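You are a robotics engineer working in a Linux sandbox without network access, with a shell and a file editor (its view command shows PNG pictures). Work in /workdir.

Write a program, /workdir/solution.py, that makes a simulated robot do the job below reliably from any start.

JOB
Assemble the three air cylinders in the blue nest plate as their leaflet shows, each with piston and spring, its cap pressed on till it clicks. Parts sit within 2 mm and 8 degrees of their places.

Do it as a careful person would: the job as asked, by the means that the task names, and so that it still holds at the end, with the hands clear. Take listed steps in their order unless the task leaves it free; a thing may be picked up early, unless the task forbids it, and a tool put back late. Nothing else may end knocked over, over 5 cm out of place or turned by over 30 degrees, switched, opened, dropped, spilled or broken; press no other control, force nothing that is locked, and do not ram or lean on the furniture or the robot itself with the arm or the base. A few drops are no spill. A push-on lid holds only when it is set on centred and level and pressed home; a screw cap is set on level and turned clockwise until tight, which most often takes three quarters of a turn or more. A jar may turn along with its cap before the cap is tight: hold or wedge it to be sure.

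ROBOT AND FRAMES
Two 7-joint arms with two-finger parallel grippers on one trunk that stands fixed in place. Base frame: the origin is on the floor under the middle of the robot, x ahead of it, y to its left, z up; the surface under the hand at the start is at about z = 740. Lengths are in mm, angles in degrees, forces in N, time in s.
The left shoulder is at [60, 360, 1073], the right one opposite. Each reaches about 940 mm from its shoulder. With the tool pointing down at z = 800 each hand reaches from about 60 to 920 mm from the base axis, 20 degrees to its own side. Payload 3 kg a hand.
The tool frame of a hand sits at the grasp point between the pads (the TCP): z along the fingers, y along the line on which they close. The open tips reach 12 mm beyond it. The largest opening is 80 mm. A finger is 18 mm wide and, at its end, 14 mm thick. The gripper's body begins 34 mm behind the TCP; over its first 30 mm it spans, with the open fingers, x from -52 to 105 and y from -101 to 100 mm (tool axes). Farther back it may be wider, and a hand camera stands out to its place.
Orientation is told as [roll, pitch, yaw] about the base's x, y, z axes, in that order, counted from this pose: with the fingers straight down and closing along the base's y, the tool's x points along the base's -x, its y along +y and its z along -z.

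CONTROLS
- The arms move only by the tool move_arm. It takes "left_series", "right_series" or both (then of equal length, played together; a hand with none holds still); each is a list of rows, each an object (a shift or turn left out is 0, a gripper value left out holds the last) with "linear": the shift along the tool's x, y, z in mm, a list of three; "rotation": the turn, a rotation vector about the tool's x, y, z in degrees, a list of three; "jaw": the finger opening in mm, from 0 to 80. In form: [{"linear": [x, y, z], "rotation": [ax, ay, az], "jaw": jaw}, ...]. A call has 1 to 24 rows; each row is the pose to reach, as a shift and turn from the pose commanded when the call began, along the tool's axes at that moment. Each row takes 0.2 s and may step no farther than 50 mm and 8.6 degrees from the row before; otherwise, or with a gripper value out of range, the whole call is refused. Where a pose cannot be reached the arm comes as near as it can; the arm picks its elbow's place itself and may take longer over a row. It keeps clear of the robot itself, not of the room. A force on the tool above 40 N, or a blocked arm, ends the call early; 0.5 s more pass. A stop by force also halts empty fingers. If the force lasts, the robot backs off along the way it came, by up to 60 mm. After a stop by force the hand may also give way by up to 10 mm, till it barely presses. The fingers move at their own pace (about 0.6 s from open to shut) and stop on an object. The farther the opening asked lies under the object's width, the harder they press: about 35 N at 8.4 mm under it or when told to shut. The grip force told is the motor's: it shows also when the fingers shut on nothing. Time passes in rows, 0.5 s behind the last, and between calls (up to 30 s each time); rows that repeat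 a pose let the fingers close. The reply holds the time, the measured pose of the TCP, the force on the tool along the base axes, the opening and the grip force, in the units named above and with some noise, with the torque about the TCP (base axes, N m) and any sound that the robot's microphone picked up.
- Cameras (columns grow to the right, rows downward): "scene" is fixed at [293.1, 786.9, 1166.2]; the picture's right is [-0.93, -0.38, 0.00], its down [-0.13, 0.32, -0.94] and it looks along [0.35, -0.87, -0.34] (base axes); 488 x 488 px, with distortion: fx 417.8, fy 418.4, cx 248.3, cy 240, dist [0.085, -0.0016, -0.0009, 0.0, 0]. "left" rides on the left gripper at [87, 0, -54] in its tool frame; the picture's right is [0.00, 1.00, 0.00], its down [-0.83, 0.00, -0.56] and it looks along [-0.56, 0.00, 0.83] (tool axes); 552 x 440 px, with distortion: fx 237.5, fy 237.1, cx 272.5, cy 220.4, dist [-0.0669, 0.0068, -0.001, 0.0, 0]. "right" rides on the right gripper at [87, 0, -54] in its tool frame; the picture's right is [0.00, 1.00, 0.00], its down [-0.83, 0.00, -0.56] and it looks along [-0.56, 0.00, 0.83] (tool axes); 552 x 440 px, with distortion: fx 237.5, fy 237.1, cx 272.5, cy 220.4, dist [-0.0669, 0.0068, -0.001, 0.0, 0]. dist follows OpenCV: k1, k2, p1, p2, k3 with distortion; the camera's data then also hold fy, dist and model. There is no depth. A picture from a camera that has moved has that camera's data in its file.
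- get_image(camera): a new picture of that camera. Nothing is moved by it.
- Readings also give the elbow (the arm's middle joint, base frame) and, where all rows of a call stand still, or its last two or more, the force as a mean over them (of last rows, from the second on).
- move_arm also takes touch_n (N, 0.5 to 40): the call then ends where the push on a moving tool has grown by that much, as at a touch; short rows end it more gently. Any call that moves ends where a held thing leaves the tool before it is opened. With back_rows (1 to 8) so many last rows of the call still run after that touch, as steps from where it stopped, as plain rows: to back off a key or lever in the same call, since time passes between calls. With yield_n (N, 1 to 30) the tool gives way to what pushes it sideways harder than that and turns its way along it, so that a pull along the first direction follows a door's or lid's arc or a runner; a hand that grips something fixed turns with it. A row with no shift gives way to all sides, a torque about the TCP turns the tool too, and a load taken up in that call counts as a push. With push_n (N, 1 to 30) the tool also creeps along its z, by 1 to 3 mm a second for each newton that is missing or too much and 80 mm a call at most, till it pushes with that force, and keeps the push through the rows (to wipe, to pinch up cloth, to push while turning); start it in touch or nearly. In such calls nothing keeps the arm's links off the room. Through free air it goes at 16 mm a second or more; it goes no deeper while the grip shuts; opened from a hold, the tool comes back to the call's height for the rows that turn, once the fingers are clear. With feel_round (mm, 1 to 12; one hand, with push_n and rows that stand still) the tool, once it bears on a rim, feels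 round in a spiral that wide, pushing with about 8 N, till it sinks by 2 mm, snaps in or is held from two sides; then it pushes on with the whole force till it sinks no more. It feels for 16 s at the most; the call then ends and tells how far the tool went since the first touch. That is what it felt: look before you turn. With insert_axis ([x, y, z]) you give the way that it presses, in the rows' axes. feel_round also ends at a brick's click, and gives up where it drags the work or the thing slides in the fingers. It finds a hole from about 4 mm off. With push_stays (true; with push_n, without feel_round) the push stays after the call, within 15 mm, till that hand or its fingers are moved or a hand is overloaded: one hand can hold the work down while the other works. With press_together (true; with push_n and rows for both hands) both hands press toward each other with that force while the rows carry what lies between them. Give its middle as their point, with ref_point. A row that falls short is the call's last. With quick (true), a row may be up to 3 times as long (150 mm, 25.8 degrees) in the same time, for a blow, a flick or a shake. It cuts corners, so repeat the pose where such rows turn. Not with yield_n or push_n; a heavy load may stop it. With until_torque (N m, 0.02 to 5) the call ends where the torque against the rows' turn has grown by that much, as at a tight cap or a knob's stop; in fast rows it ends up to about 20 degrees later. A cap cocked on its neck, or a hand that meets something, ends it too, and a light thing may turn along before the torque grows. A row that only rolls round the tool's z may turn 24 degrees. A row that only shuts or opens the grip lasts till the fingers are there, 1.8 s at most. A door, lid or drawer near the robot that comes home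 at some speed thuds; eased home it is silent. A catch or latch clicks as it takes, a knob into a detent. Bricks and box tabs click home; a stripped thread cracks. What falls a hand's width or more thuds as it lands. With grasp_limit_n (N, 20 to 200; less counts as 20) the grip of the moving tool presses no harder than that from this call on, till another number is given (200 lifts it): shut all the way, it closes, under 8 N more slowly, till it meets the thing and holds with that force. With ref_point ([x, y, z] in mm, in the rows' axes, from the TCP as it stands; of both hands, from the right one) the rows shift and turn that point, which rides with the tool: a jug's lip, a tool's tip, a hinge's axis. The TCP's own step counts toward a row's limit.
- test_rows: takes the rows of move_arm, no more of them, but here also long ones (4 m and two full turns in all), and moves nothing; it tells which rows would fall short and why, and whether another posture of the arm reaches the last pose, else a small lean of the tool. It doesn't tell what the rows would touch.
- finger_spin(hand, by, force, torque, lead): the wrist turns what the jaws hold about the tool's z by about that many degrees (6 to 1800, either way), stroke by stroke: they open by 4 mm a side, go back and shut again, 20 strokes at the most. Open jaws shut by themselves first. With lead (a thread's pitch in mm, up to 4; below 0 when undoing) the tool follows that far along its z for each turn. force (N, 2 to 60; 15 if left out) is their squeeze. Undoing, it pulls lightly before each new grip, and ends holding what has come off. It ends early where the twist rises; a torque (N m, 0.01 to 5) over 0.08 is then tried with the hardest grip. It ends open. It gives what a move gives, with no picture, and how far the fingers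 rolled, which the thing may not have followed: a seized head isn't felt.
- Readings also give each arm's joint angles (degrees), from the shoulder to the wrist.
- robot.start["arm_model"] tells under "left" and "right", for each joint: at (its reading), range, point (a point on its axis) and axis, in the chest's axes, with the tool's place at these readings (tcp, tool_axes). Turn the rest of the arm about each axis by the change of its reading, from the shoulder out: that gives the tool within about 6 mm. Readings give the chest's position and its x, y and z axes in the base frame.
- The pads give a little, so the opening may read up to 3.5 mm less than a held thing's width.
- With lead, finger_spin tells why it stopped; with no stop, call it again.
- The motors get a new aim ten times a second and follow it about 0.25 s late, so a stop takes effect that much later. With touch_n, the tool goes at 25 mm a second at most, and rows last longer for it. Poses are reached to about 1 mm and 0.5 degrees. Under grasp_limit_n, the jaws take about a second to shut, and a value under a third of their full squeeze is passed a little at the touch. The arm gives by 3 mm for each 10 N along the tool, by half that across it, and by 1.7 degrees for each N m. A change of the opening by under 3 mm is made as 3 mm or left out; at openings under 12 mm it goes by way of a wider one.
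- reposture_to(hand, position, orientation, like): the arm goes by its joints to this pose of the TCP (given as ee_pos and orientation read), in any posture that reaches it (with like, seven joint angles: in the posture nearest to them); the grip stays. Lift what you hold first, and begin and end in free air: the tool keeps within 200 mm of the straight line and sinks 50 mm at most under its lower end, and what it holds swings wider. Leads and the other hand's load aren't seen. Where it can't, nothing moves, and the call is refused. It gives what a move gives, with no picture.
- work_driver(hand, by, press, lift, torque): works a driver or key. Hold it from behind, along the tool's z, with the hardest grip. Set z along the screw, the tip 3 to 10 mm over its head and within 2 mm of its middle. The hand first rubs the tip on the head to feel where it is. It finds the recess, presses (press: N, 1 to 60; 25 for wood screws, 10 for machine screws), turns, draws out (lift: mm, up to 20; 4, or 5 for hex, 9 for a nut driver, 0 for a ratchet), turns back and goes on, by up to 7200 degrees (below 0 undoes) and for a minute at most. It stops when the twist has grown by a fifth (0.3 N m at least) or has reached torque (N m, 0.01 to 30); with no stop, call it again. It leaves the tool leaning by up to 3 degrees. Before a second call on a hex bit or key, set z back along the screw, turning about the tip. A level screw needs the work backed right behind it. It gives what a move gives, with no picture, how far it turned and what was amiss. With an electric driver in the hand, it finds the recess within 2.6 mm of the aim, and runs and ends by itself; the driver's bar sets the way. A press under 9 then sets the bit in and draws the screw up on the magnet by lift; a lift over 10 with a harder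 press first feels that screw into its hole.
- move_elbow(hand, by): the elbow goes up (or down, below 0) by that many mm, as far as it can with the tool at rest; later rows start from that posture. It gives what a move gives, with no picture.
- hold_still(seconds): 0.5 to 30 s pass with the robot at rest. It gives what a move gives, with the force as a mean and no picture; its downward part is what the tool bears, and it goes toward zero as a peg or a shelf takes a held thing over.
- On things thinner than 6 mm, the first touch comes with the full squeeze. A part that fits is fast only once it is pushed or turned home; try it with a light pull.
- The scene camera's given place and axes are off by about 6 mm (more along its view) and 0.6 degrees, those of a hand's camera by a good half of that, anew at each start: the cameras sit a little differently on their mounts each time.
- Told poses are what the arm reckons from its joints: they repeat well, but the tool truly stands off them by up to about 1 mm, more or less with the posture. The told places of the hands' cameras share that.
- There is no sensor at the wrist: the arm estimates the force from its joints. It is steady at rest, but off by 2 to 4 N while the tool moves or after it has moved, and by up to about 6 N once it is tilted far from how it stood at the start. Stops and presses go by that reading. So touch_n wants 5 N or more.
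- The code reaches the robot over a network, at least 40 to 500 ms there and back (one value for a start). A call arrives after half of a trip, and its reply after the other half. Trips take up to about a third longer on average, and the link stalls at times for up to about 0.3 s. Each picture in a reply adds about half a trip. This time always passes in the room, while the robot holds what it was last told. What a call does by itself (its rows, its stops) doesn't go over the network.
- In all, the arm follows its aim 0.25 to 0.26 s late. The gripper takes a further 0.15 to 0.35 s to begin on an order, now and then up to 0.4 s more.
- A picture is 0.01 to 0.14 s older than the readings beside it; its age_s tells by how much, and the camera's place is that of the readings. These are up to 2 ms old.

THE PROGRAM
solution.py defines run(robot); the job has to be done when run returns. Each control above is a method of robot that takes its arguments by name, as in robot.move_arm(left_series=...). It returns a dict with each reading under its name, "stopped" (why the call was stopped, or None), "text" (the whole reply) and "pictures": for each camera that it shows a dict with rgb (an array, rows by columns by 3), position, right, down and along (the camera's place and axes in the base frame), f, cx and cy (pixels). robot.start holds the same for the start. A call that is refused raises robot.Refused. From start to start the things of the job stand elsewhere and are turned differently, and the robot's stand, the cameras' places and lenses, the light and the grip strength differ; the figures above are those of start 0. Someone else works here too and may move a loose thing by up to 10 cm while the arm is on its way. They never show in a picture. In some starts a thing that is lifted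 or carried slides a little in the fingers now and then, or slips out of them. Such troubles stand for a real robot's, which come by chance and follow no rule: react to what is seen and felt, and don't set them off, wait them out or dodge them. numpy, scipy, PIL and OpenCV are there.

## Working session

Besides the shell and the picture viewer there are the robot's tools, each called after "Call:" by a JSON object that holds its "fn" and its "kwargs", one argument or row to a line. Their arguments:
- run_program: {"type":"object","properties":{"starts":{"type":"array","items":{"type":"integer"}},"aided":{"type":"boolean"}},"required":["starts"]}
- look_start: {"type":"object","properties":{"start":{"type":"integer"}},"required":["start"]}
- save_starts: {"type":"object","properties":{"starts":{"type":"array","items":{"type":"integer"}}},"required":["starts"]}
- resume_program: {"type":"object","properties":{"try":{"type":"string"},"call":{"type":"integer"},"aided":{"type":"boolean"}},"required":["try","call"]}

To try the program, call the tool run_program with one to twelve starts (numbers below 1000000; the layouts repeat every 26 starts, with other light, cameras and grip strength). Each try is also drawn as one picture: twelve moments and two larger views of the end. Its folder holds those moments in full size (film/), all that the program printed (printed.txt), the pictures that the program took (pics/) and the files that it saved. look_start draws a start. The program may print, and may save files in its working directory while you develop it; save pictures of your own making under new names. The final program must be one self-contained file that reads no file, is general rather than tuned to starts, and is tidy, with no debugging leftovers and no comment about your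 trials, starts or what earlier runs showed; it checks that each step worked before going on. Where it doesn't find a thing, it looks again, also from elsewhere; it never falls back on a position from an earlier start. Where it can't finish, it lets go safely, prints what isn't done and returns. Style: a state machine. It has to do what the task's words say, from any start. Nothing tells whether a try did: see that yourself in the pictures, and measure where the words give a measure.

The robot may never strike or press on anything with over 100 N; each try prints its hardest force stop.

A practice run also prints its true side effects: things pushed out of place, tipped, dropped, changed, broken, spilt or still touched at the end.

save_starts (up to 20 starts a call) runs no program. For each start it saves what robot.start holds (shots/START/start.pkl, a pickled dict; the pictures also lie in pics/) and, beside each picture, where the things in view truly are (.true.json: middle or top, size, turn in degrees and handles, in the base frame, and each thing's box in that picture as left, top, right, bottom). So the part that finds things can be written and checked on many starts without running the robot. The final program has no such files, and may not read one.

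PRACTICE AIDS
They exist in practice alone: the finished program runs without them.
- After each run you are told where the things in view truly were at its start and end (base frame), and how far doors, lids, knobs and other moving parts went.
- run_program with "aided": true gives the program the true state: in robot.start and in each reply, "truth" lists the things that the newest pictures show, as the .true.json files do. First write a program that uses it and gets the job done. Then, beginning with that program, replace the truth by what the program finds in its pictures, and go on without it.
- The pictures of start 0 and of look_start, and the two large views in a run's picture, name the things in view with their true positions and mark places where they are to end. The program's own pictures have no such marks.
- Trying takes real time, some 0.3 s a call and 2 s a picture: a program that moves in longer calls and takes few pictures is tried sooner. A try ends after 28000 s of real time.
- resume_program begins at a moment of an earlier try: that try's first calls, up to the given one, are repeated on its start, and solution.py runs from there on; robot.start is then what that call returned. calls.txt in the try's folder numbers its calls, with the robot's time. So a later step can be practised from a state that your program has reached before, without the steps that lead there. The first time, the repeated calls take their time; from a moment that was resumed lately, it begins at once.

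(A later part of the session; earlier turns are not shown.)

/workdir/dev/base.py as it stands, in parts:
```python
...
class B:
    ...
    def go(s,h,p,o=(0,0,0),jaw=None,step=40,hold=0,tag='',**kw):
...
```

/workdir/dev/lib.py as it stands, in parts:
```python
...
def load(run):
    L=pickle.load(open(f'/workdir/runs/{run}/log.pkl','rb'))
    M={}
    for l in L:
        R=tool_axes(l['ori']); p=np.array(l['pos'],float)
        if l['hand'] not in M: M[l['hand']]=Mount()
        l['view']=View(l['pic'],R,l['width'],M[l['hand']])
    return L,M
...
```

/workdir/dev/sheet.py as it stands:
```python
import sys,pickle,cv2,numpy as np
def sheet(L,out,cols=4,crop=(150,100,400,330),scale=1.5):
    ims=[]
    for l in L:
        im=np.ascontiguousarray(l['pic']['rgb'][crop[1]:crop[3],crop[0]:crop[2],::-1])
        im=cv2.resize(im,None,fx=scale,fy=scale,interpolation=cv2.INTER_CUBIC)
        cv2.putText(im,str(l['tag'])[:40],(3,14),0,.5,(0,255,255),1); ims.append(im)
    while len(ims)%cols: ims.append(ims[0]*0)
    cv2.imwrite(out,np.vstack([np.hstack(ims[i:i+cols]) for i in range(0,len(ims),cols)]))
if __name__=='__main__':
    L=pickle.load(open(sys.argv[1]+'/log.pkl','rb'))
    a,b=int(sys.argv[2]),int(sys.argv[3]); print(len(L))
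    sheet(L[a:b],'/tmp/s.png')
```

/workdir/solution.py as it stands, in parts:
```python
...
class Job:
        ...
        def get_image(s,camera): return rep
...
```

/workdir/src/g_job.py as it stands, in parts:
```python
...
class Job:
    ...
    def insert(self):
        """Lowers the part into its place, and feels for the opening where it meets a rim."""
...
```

```bash
cd /workdir; wc -l src/*; grep -v "choose\|^\[.\] release\|^\[.\] check" runs/010_start8/printed.txt | cut -c1-230 | head -100
```

```text
   47 src/a_head.py
  191 src/b_view.py
  119 src/c_plate.py
  230 src/d_parts.py
  159 src/e_hand.py
  115 src/f_bench.py
  431 src/g_job.py
 1292 total
[0] survey left t=0 real=0  
[0] take_bearings right t=48 real=256  
    cal [ 1.63  3.94 -0.37  0.1   0.14 -0.38  0.05] [497.73  92.18 758.  ] 105.4 [0.96 0.96 0.97 0.97 0.97 0.97 0.97 0.97]
    cal [ 1.16  0.27  1.72  0.09  0.39 -0.07  0.51] [499.44  93.66 758.  ] 105.7 [0.98 0.98 0.98 0.99 0.99 0.99 0.97 0.99]
    parts cap(750,256)0.96 cap(405,302)0.95 cap(768,340)0.94 red(665,269)0.95 silver(562,285)0.93 black(619,174)0.90 white(545,-76)0.92 white(595,55)0.87 brass(630,-56)0.83 spring(739,147)0.79 spring(671,51)0.74 spring(592,118)0.6
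[0] inspect_part left t=127 real=675  red [665.   269.37]
    locate#41 ['black'] [665.2  269.46 740.  ] d [0.2  0.09] score 0.93 slant 15 bias [ 0.29 -0.74 -0.89]
[0] grasp left t=146 real=681 yaw -9 lean 0 
    locate#42 ['black'] [665.5  270.26 740.  ] d [0.3 0.8] score 0.95 slant 49 bias [ 0.32 -0.49 -0.99]
[0] carry left t=159 real=728  
    locate#43 ['black'] [551.87   3.42 800.2 ] d [-0.01  0.02] score 0.95 slant 49 bias [ 0.64 -0.57 -0.99]
    plate#43 [ 0.03 -0.08  0.01] -0.02 support 0.99
    locate#43 ['pocket'] [511.41  32.54 750.  ] d [-0.02 -0.01] score 0.98 slant 17 bias [ 0.64 -0.57 -0.99]
[0] insert left t=162 real=731 yaw -36 lean 0 
      call [  0.33   0.07 764.3 ] F [0.5, 0.2, 0.1] w 39.4 6  
      call [ -0.67  -0.33 761.3 ] F [0.3, -0.3, 0.9] w 39.4 6  
      call [  0.53   0.27 759.8 ] F [-0.8, 0.6, -0.6] w 39.4 6  
    hover#44 held [0.16 0.  ] 0.95 seen-grip [-0.18  0.  ] target [2.54 0.61] 0.27 foot [-0.37  0.53] [('red cylin', [510.0, 32.0, 772.0], 0)]
      call [  0.2   -0.26 749.9 ] F [-0.3, 0.8, 1.9] w 39.4 6  
[1] inspect_part left t=176 real=742  silver [562.   285.47]
    locate#46 ['black'] [562.51 285.53 740.  ] d [0.51 0.06] score 0.95 slant 15 bias [ 0.48 -0.47 -1.09]
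[1] grasp left t=179 real=744 yaw -8 lean 0 
    locate#47 ['black'] [562.46 285.31 740.  ] d [-0.04 -0.23] score 0.92 slant 49 bias [ 0.48 -0.47 -0.89]
[1] carry left t=191 real=750  
    locate#48 ['black'] [537.28  65.43 800.06] d [-0.17  0.2 ] score 0.85 slant 50 bias [ 0.34 -0.42 -0.93]
    plate#48 [-0.06  0.01  0.1 ] 0.00 support 0.96
    locate#48 ['pocket'] [494.57  92.28 750.  ] d [-0.02  0.04] score 0.98 slant 17 bias [ 0.34 -0.42 -0.93]
[1] insert left t=194 real=753 yaw -32 lean 0 
      call [  0.17  -0.23 764.15] F [-0.5, 1.1, -1.6] w 38.5 6  
      call [  0.07  -0.03 761.55] F [0.6, 1.0, -0.4] w 38.5 6  
      call [  0.07   0.17 759.55] F [1.1, 0.3, -0.4] w 38.5 6  
    hover#49 held [-0.03  0.04] 0.80 seen-grip [0.01 0.  ] target [2.43 0.17] 0.29 foot [-0.23 -0.01] [('blue nest', [498.0, 93.0, 749.0], 0), ('silver cy', [493.0, 91.0, 772.0], 0)]
      call [ -0.3   -0.05 750.15] F [-1.7, 0.1, 1.8] w 38.5 6 stopped in row 9 (left hand): TOUCH 
[2] inspect_part left t=208 real=765  black [619.34 174.78]
    locate#51 ['black'] [620.37 174.83 740.  ] d [1.03 0.06] score 0.90 slant 15 bias [ 0.21 -0.64 -1.04]
[2] grasp left t=211 real=767 yaw -18 lean 0 
    locate#52 ['black'] [620.3  174.75 740.  ] d [-0.06 -0.08] score 0.95 slant 49 bias [ 0.51 -0.14 -1.14]
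[2] carry left t=223 real=773  
    locate#53 ['black'] [522.55 129.66 799.9 ] d [0.29 0.02] score 0.95 slant 49 bias [ 0.44 -0.25 -1.04]
    plate#53 [0.16 0.19 0.11] 0.03 support 0.93
    locate#53 ['pocket'] [478.02 152.14 750.  ] d [0.07 0.03] score 0.98 slant 17 bias [ 0.44 -0.25 -1.04]
[2] insert left t=225 real=776 yaw -26 lean 0 
      call [  0.31  -0.22 764.4 ] F [-0.8, -0.7, 1.0] w 38.7 6  
      call [ -0.03  -0.11 760.8 ] F [0.2, 0.1, 0.6] w 38.7 6  
      call [  0.07  -0.11 759.7 ] F [-0.2, 0.1, -0.3] w 38.7 6  
    hover#54 held [-0.25  0.17] 0.94 seen-grip [0.03 0.  ] target [2.58 1.13] 0.23 foot [-0.01 -0.2 ] [('black cyl', [477.0, 151.0, 772.0], 0)]
      call [ -0.11  -0.07 750.1 ] F [0.7, -1.0, 1.6] w 38.7 6 stopped in row 9 (left hand): TOUCH 
[3] inspect_part left t=239 real=786  white [595.    55.47]
    locate#56 ['white'] [595.95  55.37 740.  ] d [ 0.95 -0.1 ] score 0.93 slant 17 bias [ 0.07 -0.17 -1.69]
[3] grasp left t=241 real=788 yaw -30 lean 0 
    locate#57 ['white'] [596.05  55.14 740.  ] d [ 0.1  -0.23] score 0.94 slant 44 bias [ 0.27 -0.27 -0.69]
[3] carry left t=254 real=794  
    locate#58 ['white'] [551.59   3.22 800.3 ] d [-1.44  1.21] score 0.89 slant 44 bias [ 0.48 -0.63 -0.89]
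[3] set_down left t=255 real=796  
      call [-169.76 -115.6   740.  ] F [0.6, -1.9, 0.2] w 6.8 6 stopped in row 15 (left hand): TOUCH 
[3] inspect_part left t=267 real=803  white [425.24 -60.13]
    locate#59 ['white'] [424.88 -59.67 740.  ] d [-0.36  0.46] score 0.92 slant 17 bias [ 0.4  -0.41 -1.09]
[3] grasp left t=269 real=805 yaw -49 lean 0 
    locate#60 ['white'] [423.52 -59.01 740.  ] d [-1.36  0.67] score 0.91 slant 44 bias [ 0.5  -0.41 -0.89]
[3] carry left t=280 real=811  
    locate#61 ['white'] [550.78   4.57 799.35] d [-0.05  0.16] score 0.90 slant 44 bias [ 0.23 -0.48 -1.04]
    plate#61 [-0.36 -0.09 -0.54] -0.03 support 0.95
    locate#61 ['black'] [510.79  32.47 750.  ] d [-0.39 -0.18] score 0.97 slant 15 bias [ 0.23 -0.48 -1.04]
[3] insert left t=282 real=813 yaw -36 lean 0 
      call [  0.17  -0.48 777.55] F [0.7, 0.3, -2.0] w 6.8 6  
      call [ -0.73  -0.08 773.95] F [1.2, -0.3, -1.2] w 6.8 6  
      call [  0.97   0.32 772.95] F [0.7, 0.3, 0.2] w 6.8 6  
    hover#62 held [ 0.07 -0.03] 0.94 seen-grip [1.4 0. ] target [0.18 0.2 ] 0.91 foot [-0.46  0.96] [('red cylin', [509.0, 32.0, 762.0], 0), ('white pis', [510.0, 32.0, 792.0], 0)]
      call [ -0.19   0.03 752.75] F [0.8, 0.3, 1.6] w 6.8 6  
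[4] inspect_part left t=300 real=825  white [545.   -76.66]
    locate#64 ['white'] [547.59 -75.88 740.  ] d [2.59 0.78] score 0.94 slant 17 bias [ 0.5  -0.73 -1.04]
[4] grasp left t=302 real=826 yaw -42 lean 0 
    locate#65 ['white'] [546.39 -74.87 740.  ] d [-1.2   1.01] score 0.88 slant 44 bias [ 0.3  -0.23 -0.84]
[4] carry left t=313 real=832  
    locate#66 ['white'] [536.55  65.87 799.9 ] d [-0.14  0.05] score 0.89 slant 44 bias [ 0.48 -0.7  -0.84]
    plate#66 [ 0.24 -0.11  0.08] -0.01 support 0.96
    locate#66 ['black'] [493.94  92.13 750.  ] d [-0.7  -0.11] score 0.94 slant 14 bias [ 0.48 -0.7  -0.84]
[4] insert left t=315 real=834 yaw -32 lean 0 
      call [ -0.38   0.23 777.1 ] F [-0.1, -1.6, 1.1] w 6.8 6  
      call [  0.22  -0.17 774.1 ] F [0.2, -1.1, 1.2] w 6.8 6  
      call [ -0.58   0.33 773.1 ] F [-0.1, -2.1, 1.0] w 6.8 6  
    hover#67 held [ 0.05 -0.12] 0.93 seen-grip [ 1.57 -0.  ] target [0.16 0.23] 0.86 foot [0.97 0.29] [('blue nest', [498.0, 93.0, 749.0], 0), ('silver cy', [493.0, 91.0, 762.0], 0), ('white pis', [491.0, 92.0, 792.0], 0)]
      call [  0.47  -0.19 752.9 ] F [0.9, -1.5, 2.7] w 6.8 6  
[5] inspect_part left t=332 real=846  brass [630.  -56.5]
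    locate#69 ['brass'] [632.83 -55.11 740.  ] d [2.83 1.39] score 0.86 slant 18 bias [ 0.35 -0.55 -0.94]
[5] grasp left t=334 real=884 yaw -36 lean 0 
    locate#70 ['brass'] [632.83 -54.93 740.  ] d [0.   0.19] score 0.92 slant 45 bias [ 0.49 -0.45 -0.94]
[5] carry left t=345 real=890  
    locate#71 ['brass'] [520.79 130.01 799.95] d [-3.2   1.45] score 0.65 slant 44 bias [ 0.38 -0.57 -1.09]
[5] set_down left t=348 real=893  
      call [-250.04  131.6   741.55] F [0.1, -0.1, -0.2] w 6.8 6 stopped in row 11 (left hand): TOUCH 
[5] inspect_part left t=359 real=899  brass [379.96  75.1 ]
    locate#72 ['brass'] [379.65  75.3  740.  ] d [-0.32  0.2 ] score 0.91 slant 17 bias [ 0.65 -0.29 -1.19]
[5] grasp left t=361 real=901 yaw -42 lean 0 
    locate#73 ['brass'] [379.45  75.33 740.  ] d [-0.2   0.03] score 0.82 slant 44 bias [ 0.62 -0.55 -0.94]
[5] carry left t=372 real=906  
    locate#74 ['brass'] [524.05 128.59 799.4 ] d [0.22 0.01] score 0.73 slant 44 bias [ 0.71 -0.5  -1.04]
    plate#74 [ 0.39 -0.14  0.17] 0.03 support 0.93
    locate#74 ['black'] [478.1  151.71 750.  ] d [-0.14 -0.06] score 0.89 slant 15 bias [ 0.71 -0.5  -1.04]
[5] insert left t=375 real=909 yaw -26 lean 0 
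```

```bash
cd /workdir; grep -v "choose\|^\[.\] release\|^\[.\] check\|inspect_part\|grasp left" runs/010_start8/printed.txt | cut -c1-150 | sed -n '88,400p' | grep -v "slant 1[67]\|TOUCH" | sed 's/bias.*//' | head -70
python3 - <<'EOF'
import sys; sys.path.insert(0,'dev')
from sheet import *
L=pickle.load(open('runs/010_start8/log.pkl','rb'))
for i,l in enumerate(L): l['tag']='%d %s'%(i,l['tag'])
sheet([L[i] for i in (57,58,70,71,78,79,81,82,137,138,147,148)],'/tmp/s.png',crop=(195,210,355,380),scale=2.2)
EOF
```

```text
    hover#75 held [-0.34  0.03] 0.91 seen-grip [0.17 0.  ] target [0.41 0.03] 0.86 foot [1.17 0.09] [('black cyl', [477.0, 151.0, 762.0], 0), ('small 
      call [ -0.42  -0.4  752.7 ] F [-0.6, 0.3, 3.6] w 6.8 6  
    locate#78 ['spring'] [589.9 115.9 740. ] d [-2.38 -2.13] score 0.27 slant 52 
[6] carry left t=407 real=929  
    locate#79 ['spring'] [561.65  -6.83 799.66] d [ 4.68 -2.61] score 0.36 slant 53 
[6] set_down left t=409 real=931  
    locate#81 ['spring'] [427.72 -57.69 740.  ] d [2.16 2.83] score 0.29 slant 52 
[6] carry left t=435 real=945  
    locate#82 ['spring'] [563.38   1.79 799.58] d [ 3.26 -1.43] score 0.40 slant 53 
[6] set_down left t=438 real=947  
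    locate#84 ['spring'] [428.   -60.93 740.  ] d [ 3.86 -0.46] score 0.29 slant 53 
[6] carry left t=463 real=961  
    locate#85 ['spring'] [563.96   1.35 799.21] d [1.2  1.54] score 0.45 slant 53 
[6] set_down left t=465 real=963  
    locate#87 ['spring'] [426.87 -57.18 740.  ] d [3.18 2.98] score 0.30 slant 52 
[6] carry left t=490 real=977  
    locate#88 ['spring'] [563.5    1.43 799.76] d [ 2.53 -1.67] score 0.38 slant 53 
[6] set_down left t=493 real=979  
    locate#90 ['spring'] [425.69 -58.83 740.  ] d [2.05 2.28] score 0.31 slant 52 
[6] carry left t=518 real=992  
    locate#91 ['spring'] [564.06  -1.53 800.02] d [ 4.09 -3.32] score 0.36 slant 54 
[6] set_down left t=521 real=995  
    locate#93 ['spring'] [425.48 -58.09 740.  ] d [1.82 2.22] score 0.30 slant 52 
[6] carry left t=547 real=1009  
    locate#94 ['spring'] [563.32   1.07 799.45] d [3.18 0.16] score 0.42 slant 53 
[6] set_down left t=550 real=1012  
    locate#96 ['spring'] [425.47 -61.06 740.  ] d [ 2.05 -1.  ] score 0.26 slant 53 
[6] carry left t=576 real=1025  
    locate#97 ['spring'] [558.86  -5.78 799.79] d [-1.22 -5.  ] score 0.38 slant 53 
[6] set_down left t=578 real=1027  
    locate#99 ['spring'] [425.66 -58.23 740.  ] d [1.16 1.9 ] score 0.35 slant 52 
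[6] carry left t=603 real=1041  
    locate#100 ['spring'] [563.55   1.54 799.26] d [4.  0.3] score 0.40 slant 53 
[6] set_down left t=605 real=1043  
    locate#102 ['spring'] [427.02 -64.13 740.  ] d [ 2.91 -2.86] score 0.25 slant 53 
[6] carry left t=631 real=1057  
    locate#103 ['spring'] [564.59  -0.6  799.54] d [2.93 2.87] score 0.35 slant 53 
[6] set_down left t=633 real=1059  
    locate#105 ['spring'] [427.92 -56.34 740.  ] d [2.4  2.69] score 0.37 slant 52 
[6] carry left t=658 real=1075  
    locate#106 ['spring'] [564.6   -2.5  799.84] d [ 4.89 -5.55] score 0.37 slant 54 
[6] set_down left t=661 real=1077  
    locate#108 ['spring'] [421.51 -61.57 740.  ] d [-3.65 -1.01] score 0.33 slant 51 
[6] carry left t=686 real=1090  
    locate#109 ['spring'] [558.64  -6.11 799.85] d [ 3.9  -3.42] score 0.32 slant 53 
[6] set_down left t=688 real=1093  
    locate#111 ['spring'] [427.75 -56.7  740.  ] d [2.56 3.02] score 0.34 slant 52 
[6] carry left t=713 real=1108  
    locate#112 ['spring'] [565.09   1.52 799.51] d [ 4.62 -0.46] score 0.42 slant 53 
[6] set_down left t=716 real=1111  
    locate#114 ['spring'] [426.22 -57.52 740.  ] d [1.97 2.49] score 0.27 slant 52 
[6] carry left t=741 real=1127  
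    locate#115 ['spring'] [562.11   2.91 799.66] d [3.13 0.08] score 0.34 slant 53 
[6] set_down left t=743 real=1129  
    locate#117 ['spring'] [426.27 -58.69 740.  ] d [1.5  2.22] score 0.29 slant 52 
[6] carry left t=768 real=1145  
    locate#118 ['spring'] [564.1    1.33 800.16] d [5.01 0.33] score 0.40 slant 53 
[6] set_down left t=770 real=1149  
    locate#120 ['spring'] [426.44 -61.6  740.  ] d [ 2.07 -0.84] score 0.28 slant 53 
[6] carry left t=795 real=1165  
    locate#121 ['spring'] [562.56   2.36 799.8 ] d [2.14 4.04] score 0.41 slant 53 
[6] set_down left t=798 real=1168  
      call [  0.57   0.61 799.8 ] F [2.1, -0.7, 0.1] w 0.0  stopped in row 7 (left hand): the held thing left the tool; the commanded pose is now the 
  !! Slipped [425.34 -59.69 815.91] [425.34 -59.69 815.91] stopped in row 7 (left hand): the held thing left the tool; the commanded pose is now the m
[6] let_go_of_nothing left t=800 real=1169  
[6] search left t=802 real=1170  
    plate#126 [ 0.12  1.19 -0.82] 0.69 support 0.58
    parts cap(750,256)0.96 cap(405,302)0.95 cap(768,340)0.94 spring(739,147)0.79 spring(671,51)0.74 spring(575,575)0.46 spring(593,586)0.41 spring(531
    locate#128 ['spring'] [672.8   51.72 740.  ] d [ 0.66 -0.85] score 0.29 slant 53 
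[6] carry left t=830 real=1232  
```

View /tmp/s.png

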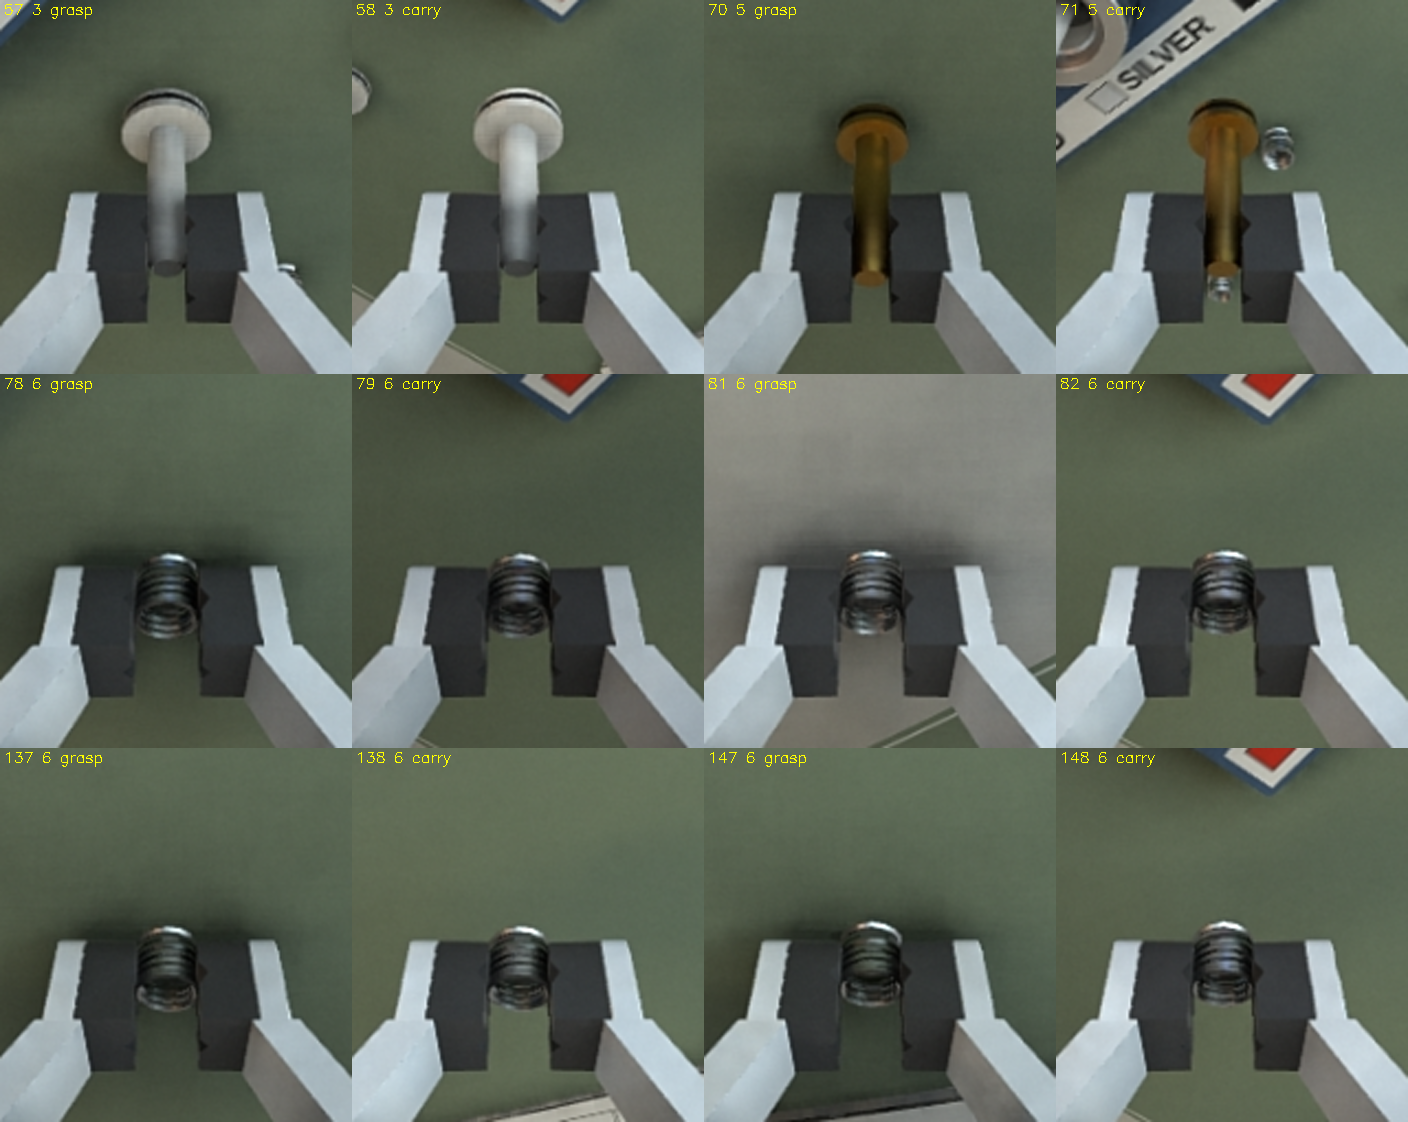

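```bash
cd /workdir; python3 - <<'EOF'
import pickle
L=pickle.load(open('runs/010_start8/log.pkl','rb'))
for i in (122,125,141,143,148):
    print(i,[(t['centre'],t['tilt']) for t in L[i]['truth'] if 'spring' in t['name']])
st=pickle.load(open('shots/8/start.pkl','rb'))
print([j['range'] for j in st['arm_model']['left']['joints']] if 'joints' in st['arm_model']['left'] else st['arm_model']['left'])
EOF
cat > dev/x3.py <<'EOF'
np.set_printoptions(precision=2,suppress=True,linewidth=200)
def run(robot):
    b=B(robot); b.show=lambda *a,**k:None; h='left'
    b.go('right',[330,-560,960])
    def err(): return np.array(b.last[h+'_ee_pos'])-b.cmd[h][0]
    def still(s=.5): b.last.update(robot.hold_still(seconds=s)); return err()
    def row(es): return ' '.join('(%.1f %.1f %.1f)'%tuple(e) for e in es)
    p=np.array([510,32,900.]); o=(0,0,-36)
    b.go(h,p,o,hold=1); print('A',row([err()]+[still() for _ in range(7)]+[still(5),still(5)]))
    for kw in ({},{'touch_n':6}):
        es=[];ss=[]
        for k in range(8):
            p[2]-=2.5; b.go(h,p,o,step=1.5,hold=1,**kw); es.append(err())
            if k>3: ss.append(still())
        print('B',kw,row(es),'still',row(ss))
    p0=p.copy()
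    for ax in (0,1):
        es=[]
        for d in [.2]*6+[-.2]*8+[.2]*2:
            p[ax]+=d; b.go(h,p,o,hold=1); es.append((p[ax]-p0[ax],b.last[h+'_ee_pos'][ax]-p0[ax]))
        print('C',ax,' '.join('%.1f:%.1f'%e for e in es))
    for ax in (0,1):
        es=[]
        for d in [.3]*3+[-.3]*5+[.3]*2:
            p[ax]+=d; p[2]-=2; b.go(h,p,o,hold=2,step=1.5,touch_n=6); es.append((p[ax]-p0[ax],b.last[h+'_ee_pos'][ax]-p0[ax]))
        print('D',ax,' '.join('%.1f:%.1f'%e for e in es))
    for k in range(5):
        e=still(); pic=robot.get_image(camera=h)['pictures'][h]
        print('E',e,np.array(pic['position'])-b.cmd[h][1]@[86.7,0,-53.7]-b.cmd[h][0],b.last[h+'_orientation'],pic['along'])
EOF
cat dev/base.py dev/x3.py > solution.py
```

```text
122 [([439.0, -69.0, 746.0], 90), ([671.0, 51.0, 746.0], 0), ([738.0, 146.0, 746.0], 0)]
125 [([439.0, -69.0, 746.0], 90), ([671.0, 51.0, 746.0], 0), ([738.0, 146.0, 746.0], 0)]
141 [([439.0, -69.0, 746.0], 90), ([584.0, 82.0, 746.0], 90), ([738.0, 146.0, 746.0], 0)]
143 [([439.0, -69.0, 746.0], 90), ([584.0, 82.0, 746.0], 90), ([738.0, 146.0, 746.0], 0)]
148 [([439.0, -69.0, 746.0], 90), ([584.0, 82.0, 746.0], 90), ([556.0, -2.0, 806.0], 0)]
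{'at': [2.43, -31.34, 0.71, 150.76, 0.62, 60.48, 2.93], 'range': [[-164.0, 164.0], [-99.0, 99.0], [-164.0, 164.0], [6.0, 174.0], [-164.0, 164.0], [-33.0, 179.0], [-209.0, 119.0]], 'point': [[60.0, 360.0, 0.0], [60.0, 360.0, 0.0], [-104.2, 367.0, 269.9], [-33.9, 363.0, 312.8], [340.7, 343.8, 196.1], [340.7, 343.8, 196.1], [428.7, 339.3, 89.2]], 'axis': [[0.0, 0.0, -1.0], [0.0424, 0.9991, 0.0], [0.5197, -0.022, -0.8541], [0.053, 0.9986, 0.0065], [-0.87, 0.043, 0.4911], [0.0477, 0.9989, -0.003], [-0.0017, 0.0031, 1.0]], 'slides': [False, False, False, False, False, False, False], 'tcp': [428.9, 339.0, -10.8], 'tool_axes': [[-1.0, -0.0035, -0.0017], [-0.0035, 1.0, -0.0031], [0.0017, -0.0031, -1.0]]}
```

Call:
{"fn": "run_program", "kwargs": {
  "starts": [8],
  "aided": true
}}

```text
start 8: the program ran to its end; ended at 129 s after 97 calls; force stops 0; side effects: none; picture: runs/011_start8/film.png
truly, at the start (base frame, mm): blue nest plate middle [498.0, 93.0, 749.0], turned 105.0 degrees; red cylinder housing middle [664.0, 268.0, 752.0], turned -67.0 degrees; white piston middle [594.0, 54.0, 759.0], turned 60.0 degrees; return spring middle [591.0, 117.0, 746.0], turned -168.0 degrees; silver cylinder housing middle [562.0, 284.0, 752.0], turned 99.0 degrees; white piston middle [546.0, -76.0, 759.0], turned -54.0 degrees; return spring middle [671.0, 51.0, 746.0], turned -88.0 degrees; black cylinder housing middle [619.0, 174.0, 752.0], turned -7.0 degrees; small brass piston middle [631.0, -56.0, 759.0], turned -110.0 degrees; return spring middle [738.0, 146.0, 746.0], turned -87.0 degrees; blue end cap middle [749.0, 255.0, 746.0], turned -175.0 degrees; blue end cap middle [768.0, 339.0, 746.0], turned -101.0 degrees; blue end cap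 middle [404.0, 302.0, 746.0], turned -87.0 degrees; solenoid coil middle [592.0, 456.0, 754.0], turned -85.0 degrees; brass thumb nut middle [528.0, 515.0, 747.0], turned 90.0 degrees; solenoid coil middle [592.0, 514.0, 754.0], turned -102.0 degrees
truly, at the end (base frame, mm): blue nest plate middle [498.0, 93.0, 749.0], turned 105.0 degrees; white piston middle [594.0, 54.0, 759.0], turned 60.0 degrees; return spring middle [591.0, 117.0, 746.0], turned -168.0 degrees; silver cylinder housing middle [562.0, 284.0, 752.0], turned 99.0 degrees; white piston middle [546.0, -76.0, 759.0], turned -54.0 degrees; return spring middle [671.0, 51.0, 746.0], turned -88.0 degrees; black cylinder housing middle [619.0, 174.0, 752.0], turned -7.0 degrees; small brass piston middle [631.0, -56.0, 759.0], turned -110.0 degrees; return spring middle [738.0, 146.0, 746.0], turned -87.0 degrees; blue end cap middle [749.0, 255.0, 746.0], turned -175.0 degrees; blue end cap middle [768.0, 339.0, 746.0], turned -101.0 degrees; blue end cap middle [404.0, 302.0, 746.0], turned -87.0 degrees; air cylinder leaflet middle [902.0, 90.0, 873.0], turned -90.0 degrees; solenoid coil middle [592.0, 456.0, 754.0], turned -85.0 degrees
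A (-0.4 0.2 -0.7) (-0.1 0.5 -0.3) (-0.2 0.5 -0.3) (-0.1 0.5 -0.3) (-0.1 0.5 -0.3) (-0.1 0.5 -0.3) (-0.1 0.5 -0.3) (-0.1 0.5 -0.3) (-0.1 0.5 -0.3) (-0.1 0.5 -0.3)
B {} (-0.6 -0.4 0.3) (-0.6 -0.6 0.4) (-0.6 -0.5 0.5) (-0.4 -0.6 0.4) (-0.4 -0.6 0.0) (-0.5 -0.6 0.2) (-0.1 -0.4 0.3) (-0.3 -0.4 0.2) still (-0.4 -0.6 0.1) (-0.4 -0.6 0.3) (-0.1 -0.4 0.4) (-0.3 -0.4 0.2)
B {'touch_n': 6} (-0.3 -0.6 0.2) (0.0 -0.5 -0.1) (0.0 -0.3 -0.4) (-0.1 -0.5 -0.3) (0.0 -0.3 0.4) (0.1 -0.3 0.0) (0.0 -0.1 0.3) (0.1 -0.3 0.4) still (0.0 -0.3 0.4) (0.1 -0.3 0.0) (0.0 -0.1 0.3) (0.1 -0.3 0.5)
C 0 0.2:0.0 0.4:0.0 0.6:0.0 0.8:1.1 1.0:1.1 1.2:1.1 1.0:1.1 0.8:1.1 0.6:1.1 0.4:0.6 0.2:0.6 0.0:0.6 -0.2:-0.4 -0.4:-0.5 -0.2:-0.5 0.0:-0.5
C 1 0.2:0.3 0.4:0.3 0.6:0.3 0.8:1.1 1.0:1.1 1.2:1.1 1.0:1.1 0.8:1.1 0.6:1.1 0.4:0.4 0.2:0.5 0.0:0.5 -0.2:0.5 -0.4:-1.1 -0.2:-1.1 0.0:-0.2
D 0 0.3:0.4 0.6:0.4 0.9:0.4 0.6:0.7 0.3:0.5 0.0:0.4 -0.3:-0.1 -0.6:-0.1 -0.3:0.1 0.0:-0.2
D 1 0.3:-0.2 0.6:0.1 0.9:0.0 0.6:0.1 0.3:0.1 -0.0:0.2 -0.3:-0.8 -0.6:-0.8 -0.3:-1.0 -0.0:-0.8
E [-0.1 -0.8  0. ] [ 0.44 -1.66 -1.7 ] [0.2, -0.1, -35.9] [ 0.46 -0.33 -0.83]
E [ 0.  -0.8  0. ] [ 0.44 -1.66 -1.7 ] [0.2, -0.1, -35.8] [ 0.46 -0.33 -0.83]
E [-0.1 -0.8  0. ] [ 0.44 -1.66 -1.7 ] [0.2, -0.1, -35.9] [ 0.46 -0.33 -0.83]
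E [-0.1 -0.8  0. ] [ 0.44 -1.66 -1.7 ] [0.2, -0.1, -35.9] [ 0.46 -0.33 -0.83]
E [-0.1 -0.8  0. ] [ 0.44 -1.66 -1.7 ] [0.2, -0.1, -35.8] [ 0.46 -0.33 -0.83]
```

```bash
cd /workdir; ls; ls src dev runs; wc -l src/*.py; cat dev/build.sh; cat dev/trace.py
```

```text
dev
pics
runs
shots
solution.py
src
start0
tools.py
dev:
ba.py
base.py
build.sh
cam.py
data.py
lib.py
m1.py
mounts.pkl
sheet.py
t_blob.py
t_close.py
t_coil.py
t_col.py
t_det.py
t_det2.py
t_disc.py
t_disc2.py
t_find.py
t_hand.py
t_leaf.py
t_mounts.py
t_neg.py
t_plate.py
t_plate2.py
t_spr.py
trace.py
x1.py
x2.py
x3.py

runs:
003_start5
004_start5
005_start5
006_start5
007_start26
007_start30
007_start32
007_start35
007_start41
007_start42
007_start46
007_start49
008_start8
009_start8
010_start8
011_start8

src:
a_head.py
b_view.py
c_plate.py
d_parts.py
e_hand.py
f_bench.py
g_job.py
   47 src/a_head.py
  191 src/b_view.py
  119 src/c_plate.py
  230 src/d_parts.py
  159 src/e_hand.py
  115 src/f_bench.py
  431 src/g_job.py
 1292 total
#!/bin/bash
cd /workdir
if [ "$1" = final ]; then cat src/[a-z]_*.py > solution.py; else
{ cat src/[a-z]_*.py; echo; echo "STATES='survey take_bearings search search_everywhere choose inspect_part grasp carry follow_plate set_down insert press release check let_go_of_nothing back_off finish report right_part straighten'.split()"; cat dev/trace.py; [ -n "$1" ] && cat "$1"; } > solution.py; fi
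python3 -c "import ast;ast.parse(open('solution.py').read())" && wc -l solution.py


# ======== development tracing
import pickle, time, traceback
np.set_printoptions(precision=2,suppress=True,linewidth=220)
LOG=[]; STATE=['']; JOB=[None]; T0=time.time()
def P(*a): print(*a,flush=True)
def _truth(rep,near,r=30):
    return [(t['name'][:9],t['centre'],t['tilt']) for t in (rep.get('truth') or []) if flat_distance(t['centre'],near)<r]
def _look(self):
    rep=self.robot.get_image(camera=self.side); picture=rep['pictures'][self.side]
    class R:
        def get_image(s,camera): return rep
    robot,self.robot=self.robot,R(); b0=self.bias
    view=_look0(self); self.robot=robot
    j=JOB[0]
    LOG.append(dict(tag='%d %s'%(len(j.bench.done),STATE[0]),hand=self.side,pic=picture,pos=self.read('ee_pos'),ori=self.read('orientation'),width=self.opening,truth=rep.get('truth'),mount=self.mount.value.copy(),load=self.load and vars(self.load).copy(),plate=j.bench.plate and (j.bench.plate.centre,j.bench.plate.yaw),target=j.target,bias=self.bias))
    return view
_look0=Hand.look; Hand.look=_look
_send0=Hand.send; NCALL=[0]
def _send(self,rows,**o):
    try: return _send0(self,rows,**o)
    finally:
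        r=self.reply; extra=[l for l in r['text'].split('\n') if not l.startswith(('left','right','chest','time','stopped','stops so'))]
        if r['stopped'] or extra or (o.get('touch_n') and STATE[0] in('insert','press')):
            j=JOB[0]; f=self.foot if self.load else self.position
            P('      call',f-(at_height(j.target,0) if j.target is not None else 0),'F',r[self.side+'_ft_force'],'w',self.opening,o.get('touch_n',''),(r['stopped'] or '').replace('the force on the tool changed by as much as was asked; the commanded pose now lies on the row\'s line, as far along as the tool got','TOUCH')[:200],extra or '')
Hand.send=_send
_locate0=locate
def locate(view,shape,guess,reach):
    f,s=_locate0(view,shape,guess,reach)
    P('    locate#%d'%(len(LOG)-1),[k for k,v in {**SHAPES,'pocket':POCKET}.items() if v is shape][-1:],f,'d',(f-guess)[:2],'score %.2f slant %.0f'%(s,view.slant(f)),'bias',JOB[0].hand.bias); return f,s
_fp0=fit_plate
def fit_plate(view,guess,empty,**k):
    p,s=_fp0(view,guess,empty,**k); P('    plate#%d'%(len(LOG)-1),p.centre-guess.centre,'%.2f support %.2f'%(p.yaw-guess.yaw,s)); return p,s
_cal0=calibrate
def calibrate(views,guess,empty):
    p,s=_cal0(views,guess,empty); P('    cal',views[0].mount.value,p.centre,'%.1f'%p.yaw,s); return p,s
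_note0=Bench.note
def _note(self,*a,**k):
    _note0(self,*a,**k); P('    parts',' '.join('%s(%d,%d)%.2f'%(p.kind,*p.foot[:2],p.score) for p in self.parts))
Bench.note=_note
def _wrap(name):
    f=getattr(Job,name)
    def g(self):
        STATE[0]=name; h=self.hand
        P('[%d] %s %s t=%.0f real=%.0f'%(len(self.bench.done),name,h.side,h.reply['time'],time.time()-T0), ('yaw %.0f lean %.0f'%(self.plan.yaw,self.plan.lean)) if name in('grasp','insert') else '', ('%s %s'%(self.part.kind,self.part.foot[:2])) if name=='inspect_part' else '')
        try: return f(self)
        except (Slipped,Blocked) as e: P('  !!',type(e).__name__,self.hand.position,self.hand.pose.position,self.hand.reply['stopped']); raise
    setattr(Job,name,g)
for _n in STATES: 
    if hasattr(Job,_n): _wrap(_n)
def _hover(self,view):
    h=self.hand; l=h.load; e=view.tcp+view.axes@l.seen
    f,s=_locate0(view,l.shape,e,3); self.hide_load(view)
    sh=POCKET if self.step.kind in POCKETS else HOUSING
    g,s2=_locate0(view,sh,self.target,2)
    P('    hover#%d held'%(len(LOG)-1),((f-e)@view.axes)[:2],'%.2f'%s,'seen-grip',(l.seen-l.grip)[:2],'target',((g-self.target)@view.axes)[:2],'%.2f'%s2,'foot',((h.foot-self.target)@view.axes)[:2],_truth(LOG[-1],self.target,10))
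Job.hover=_hover
def run(robot):
    JOB[0]=Job(robot)
    try: JOB[0].run()
    except Exception: traceback.print_exc(); P(traceback.format_exc())
    pickle.dump(LOG,open('log.pkl','wb'))
```

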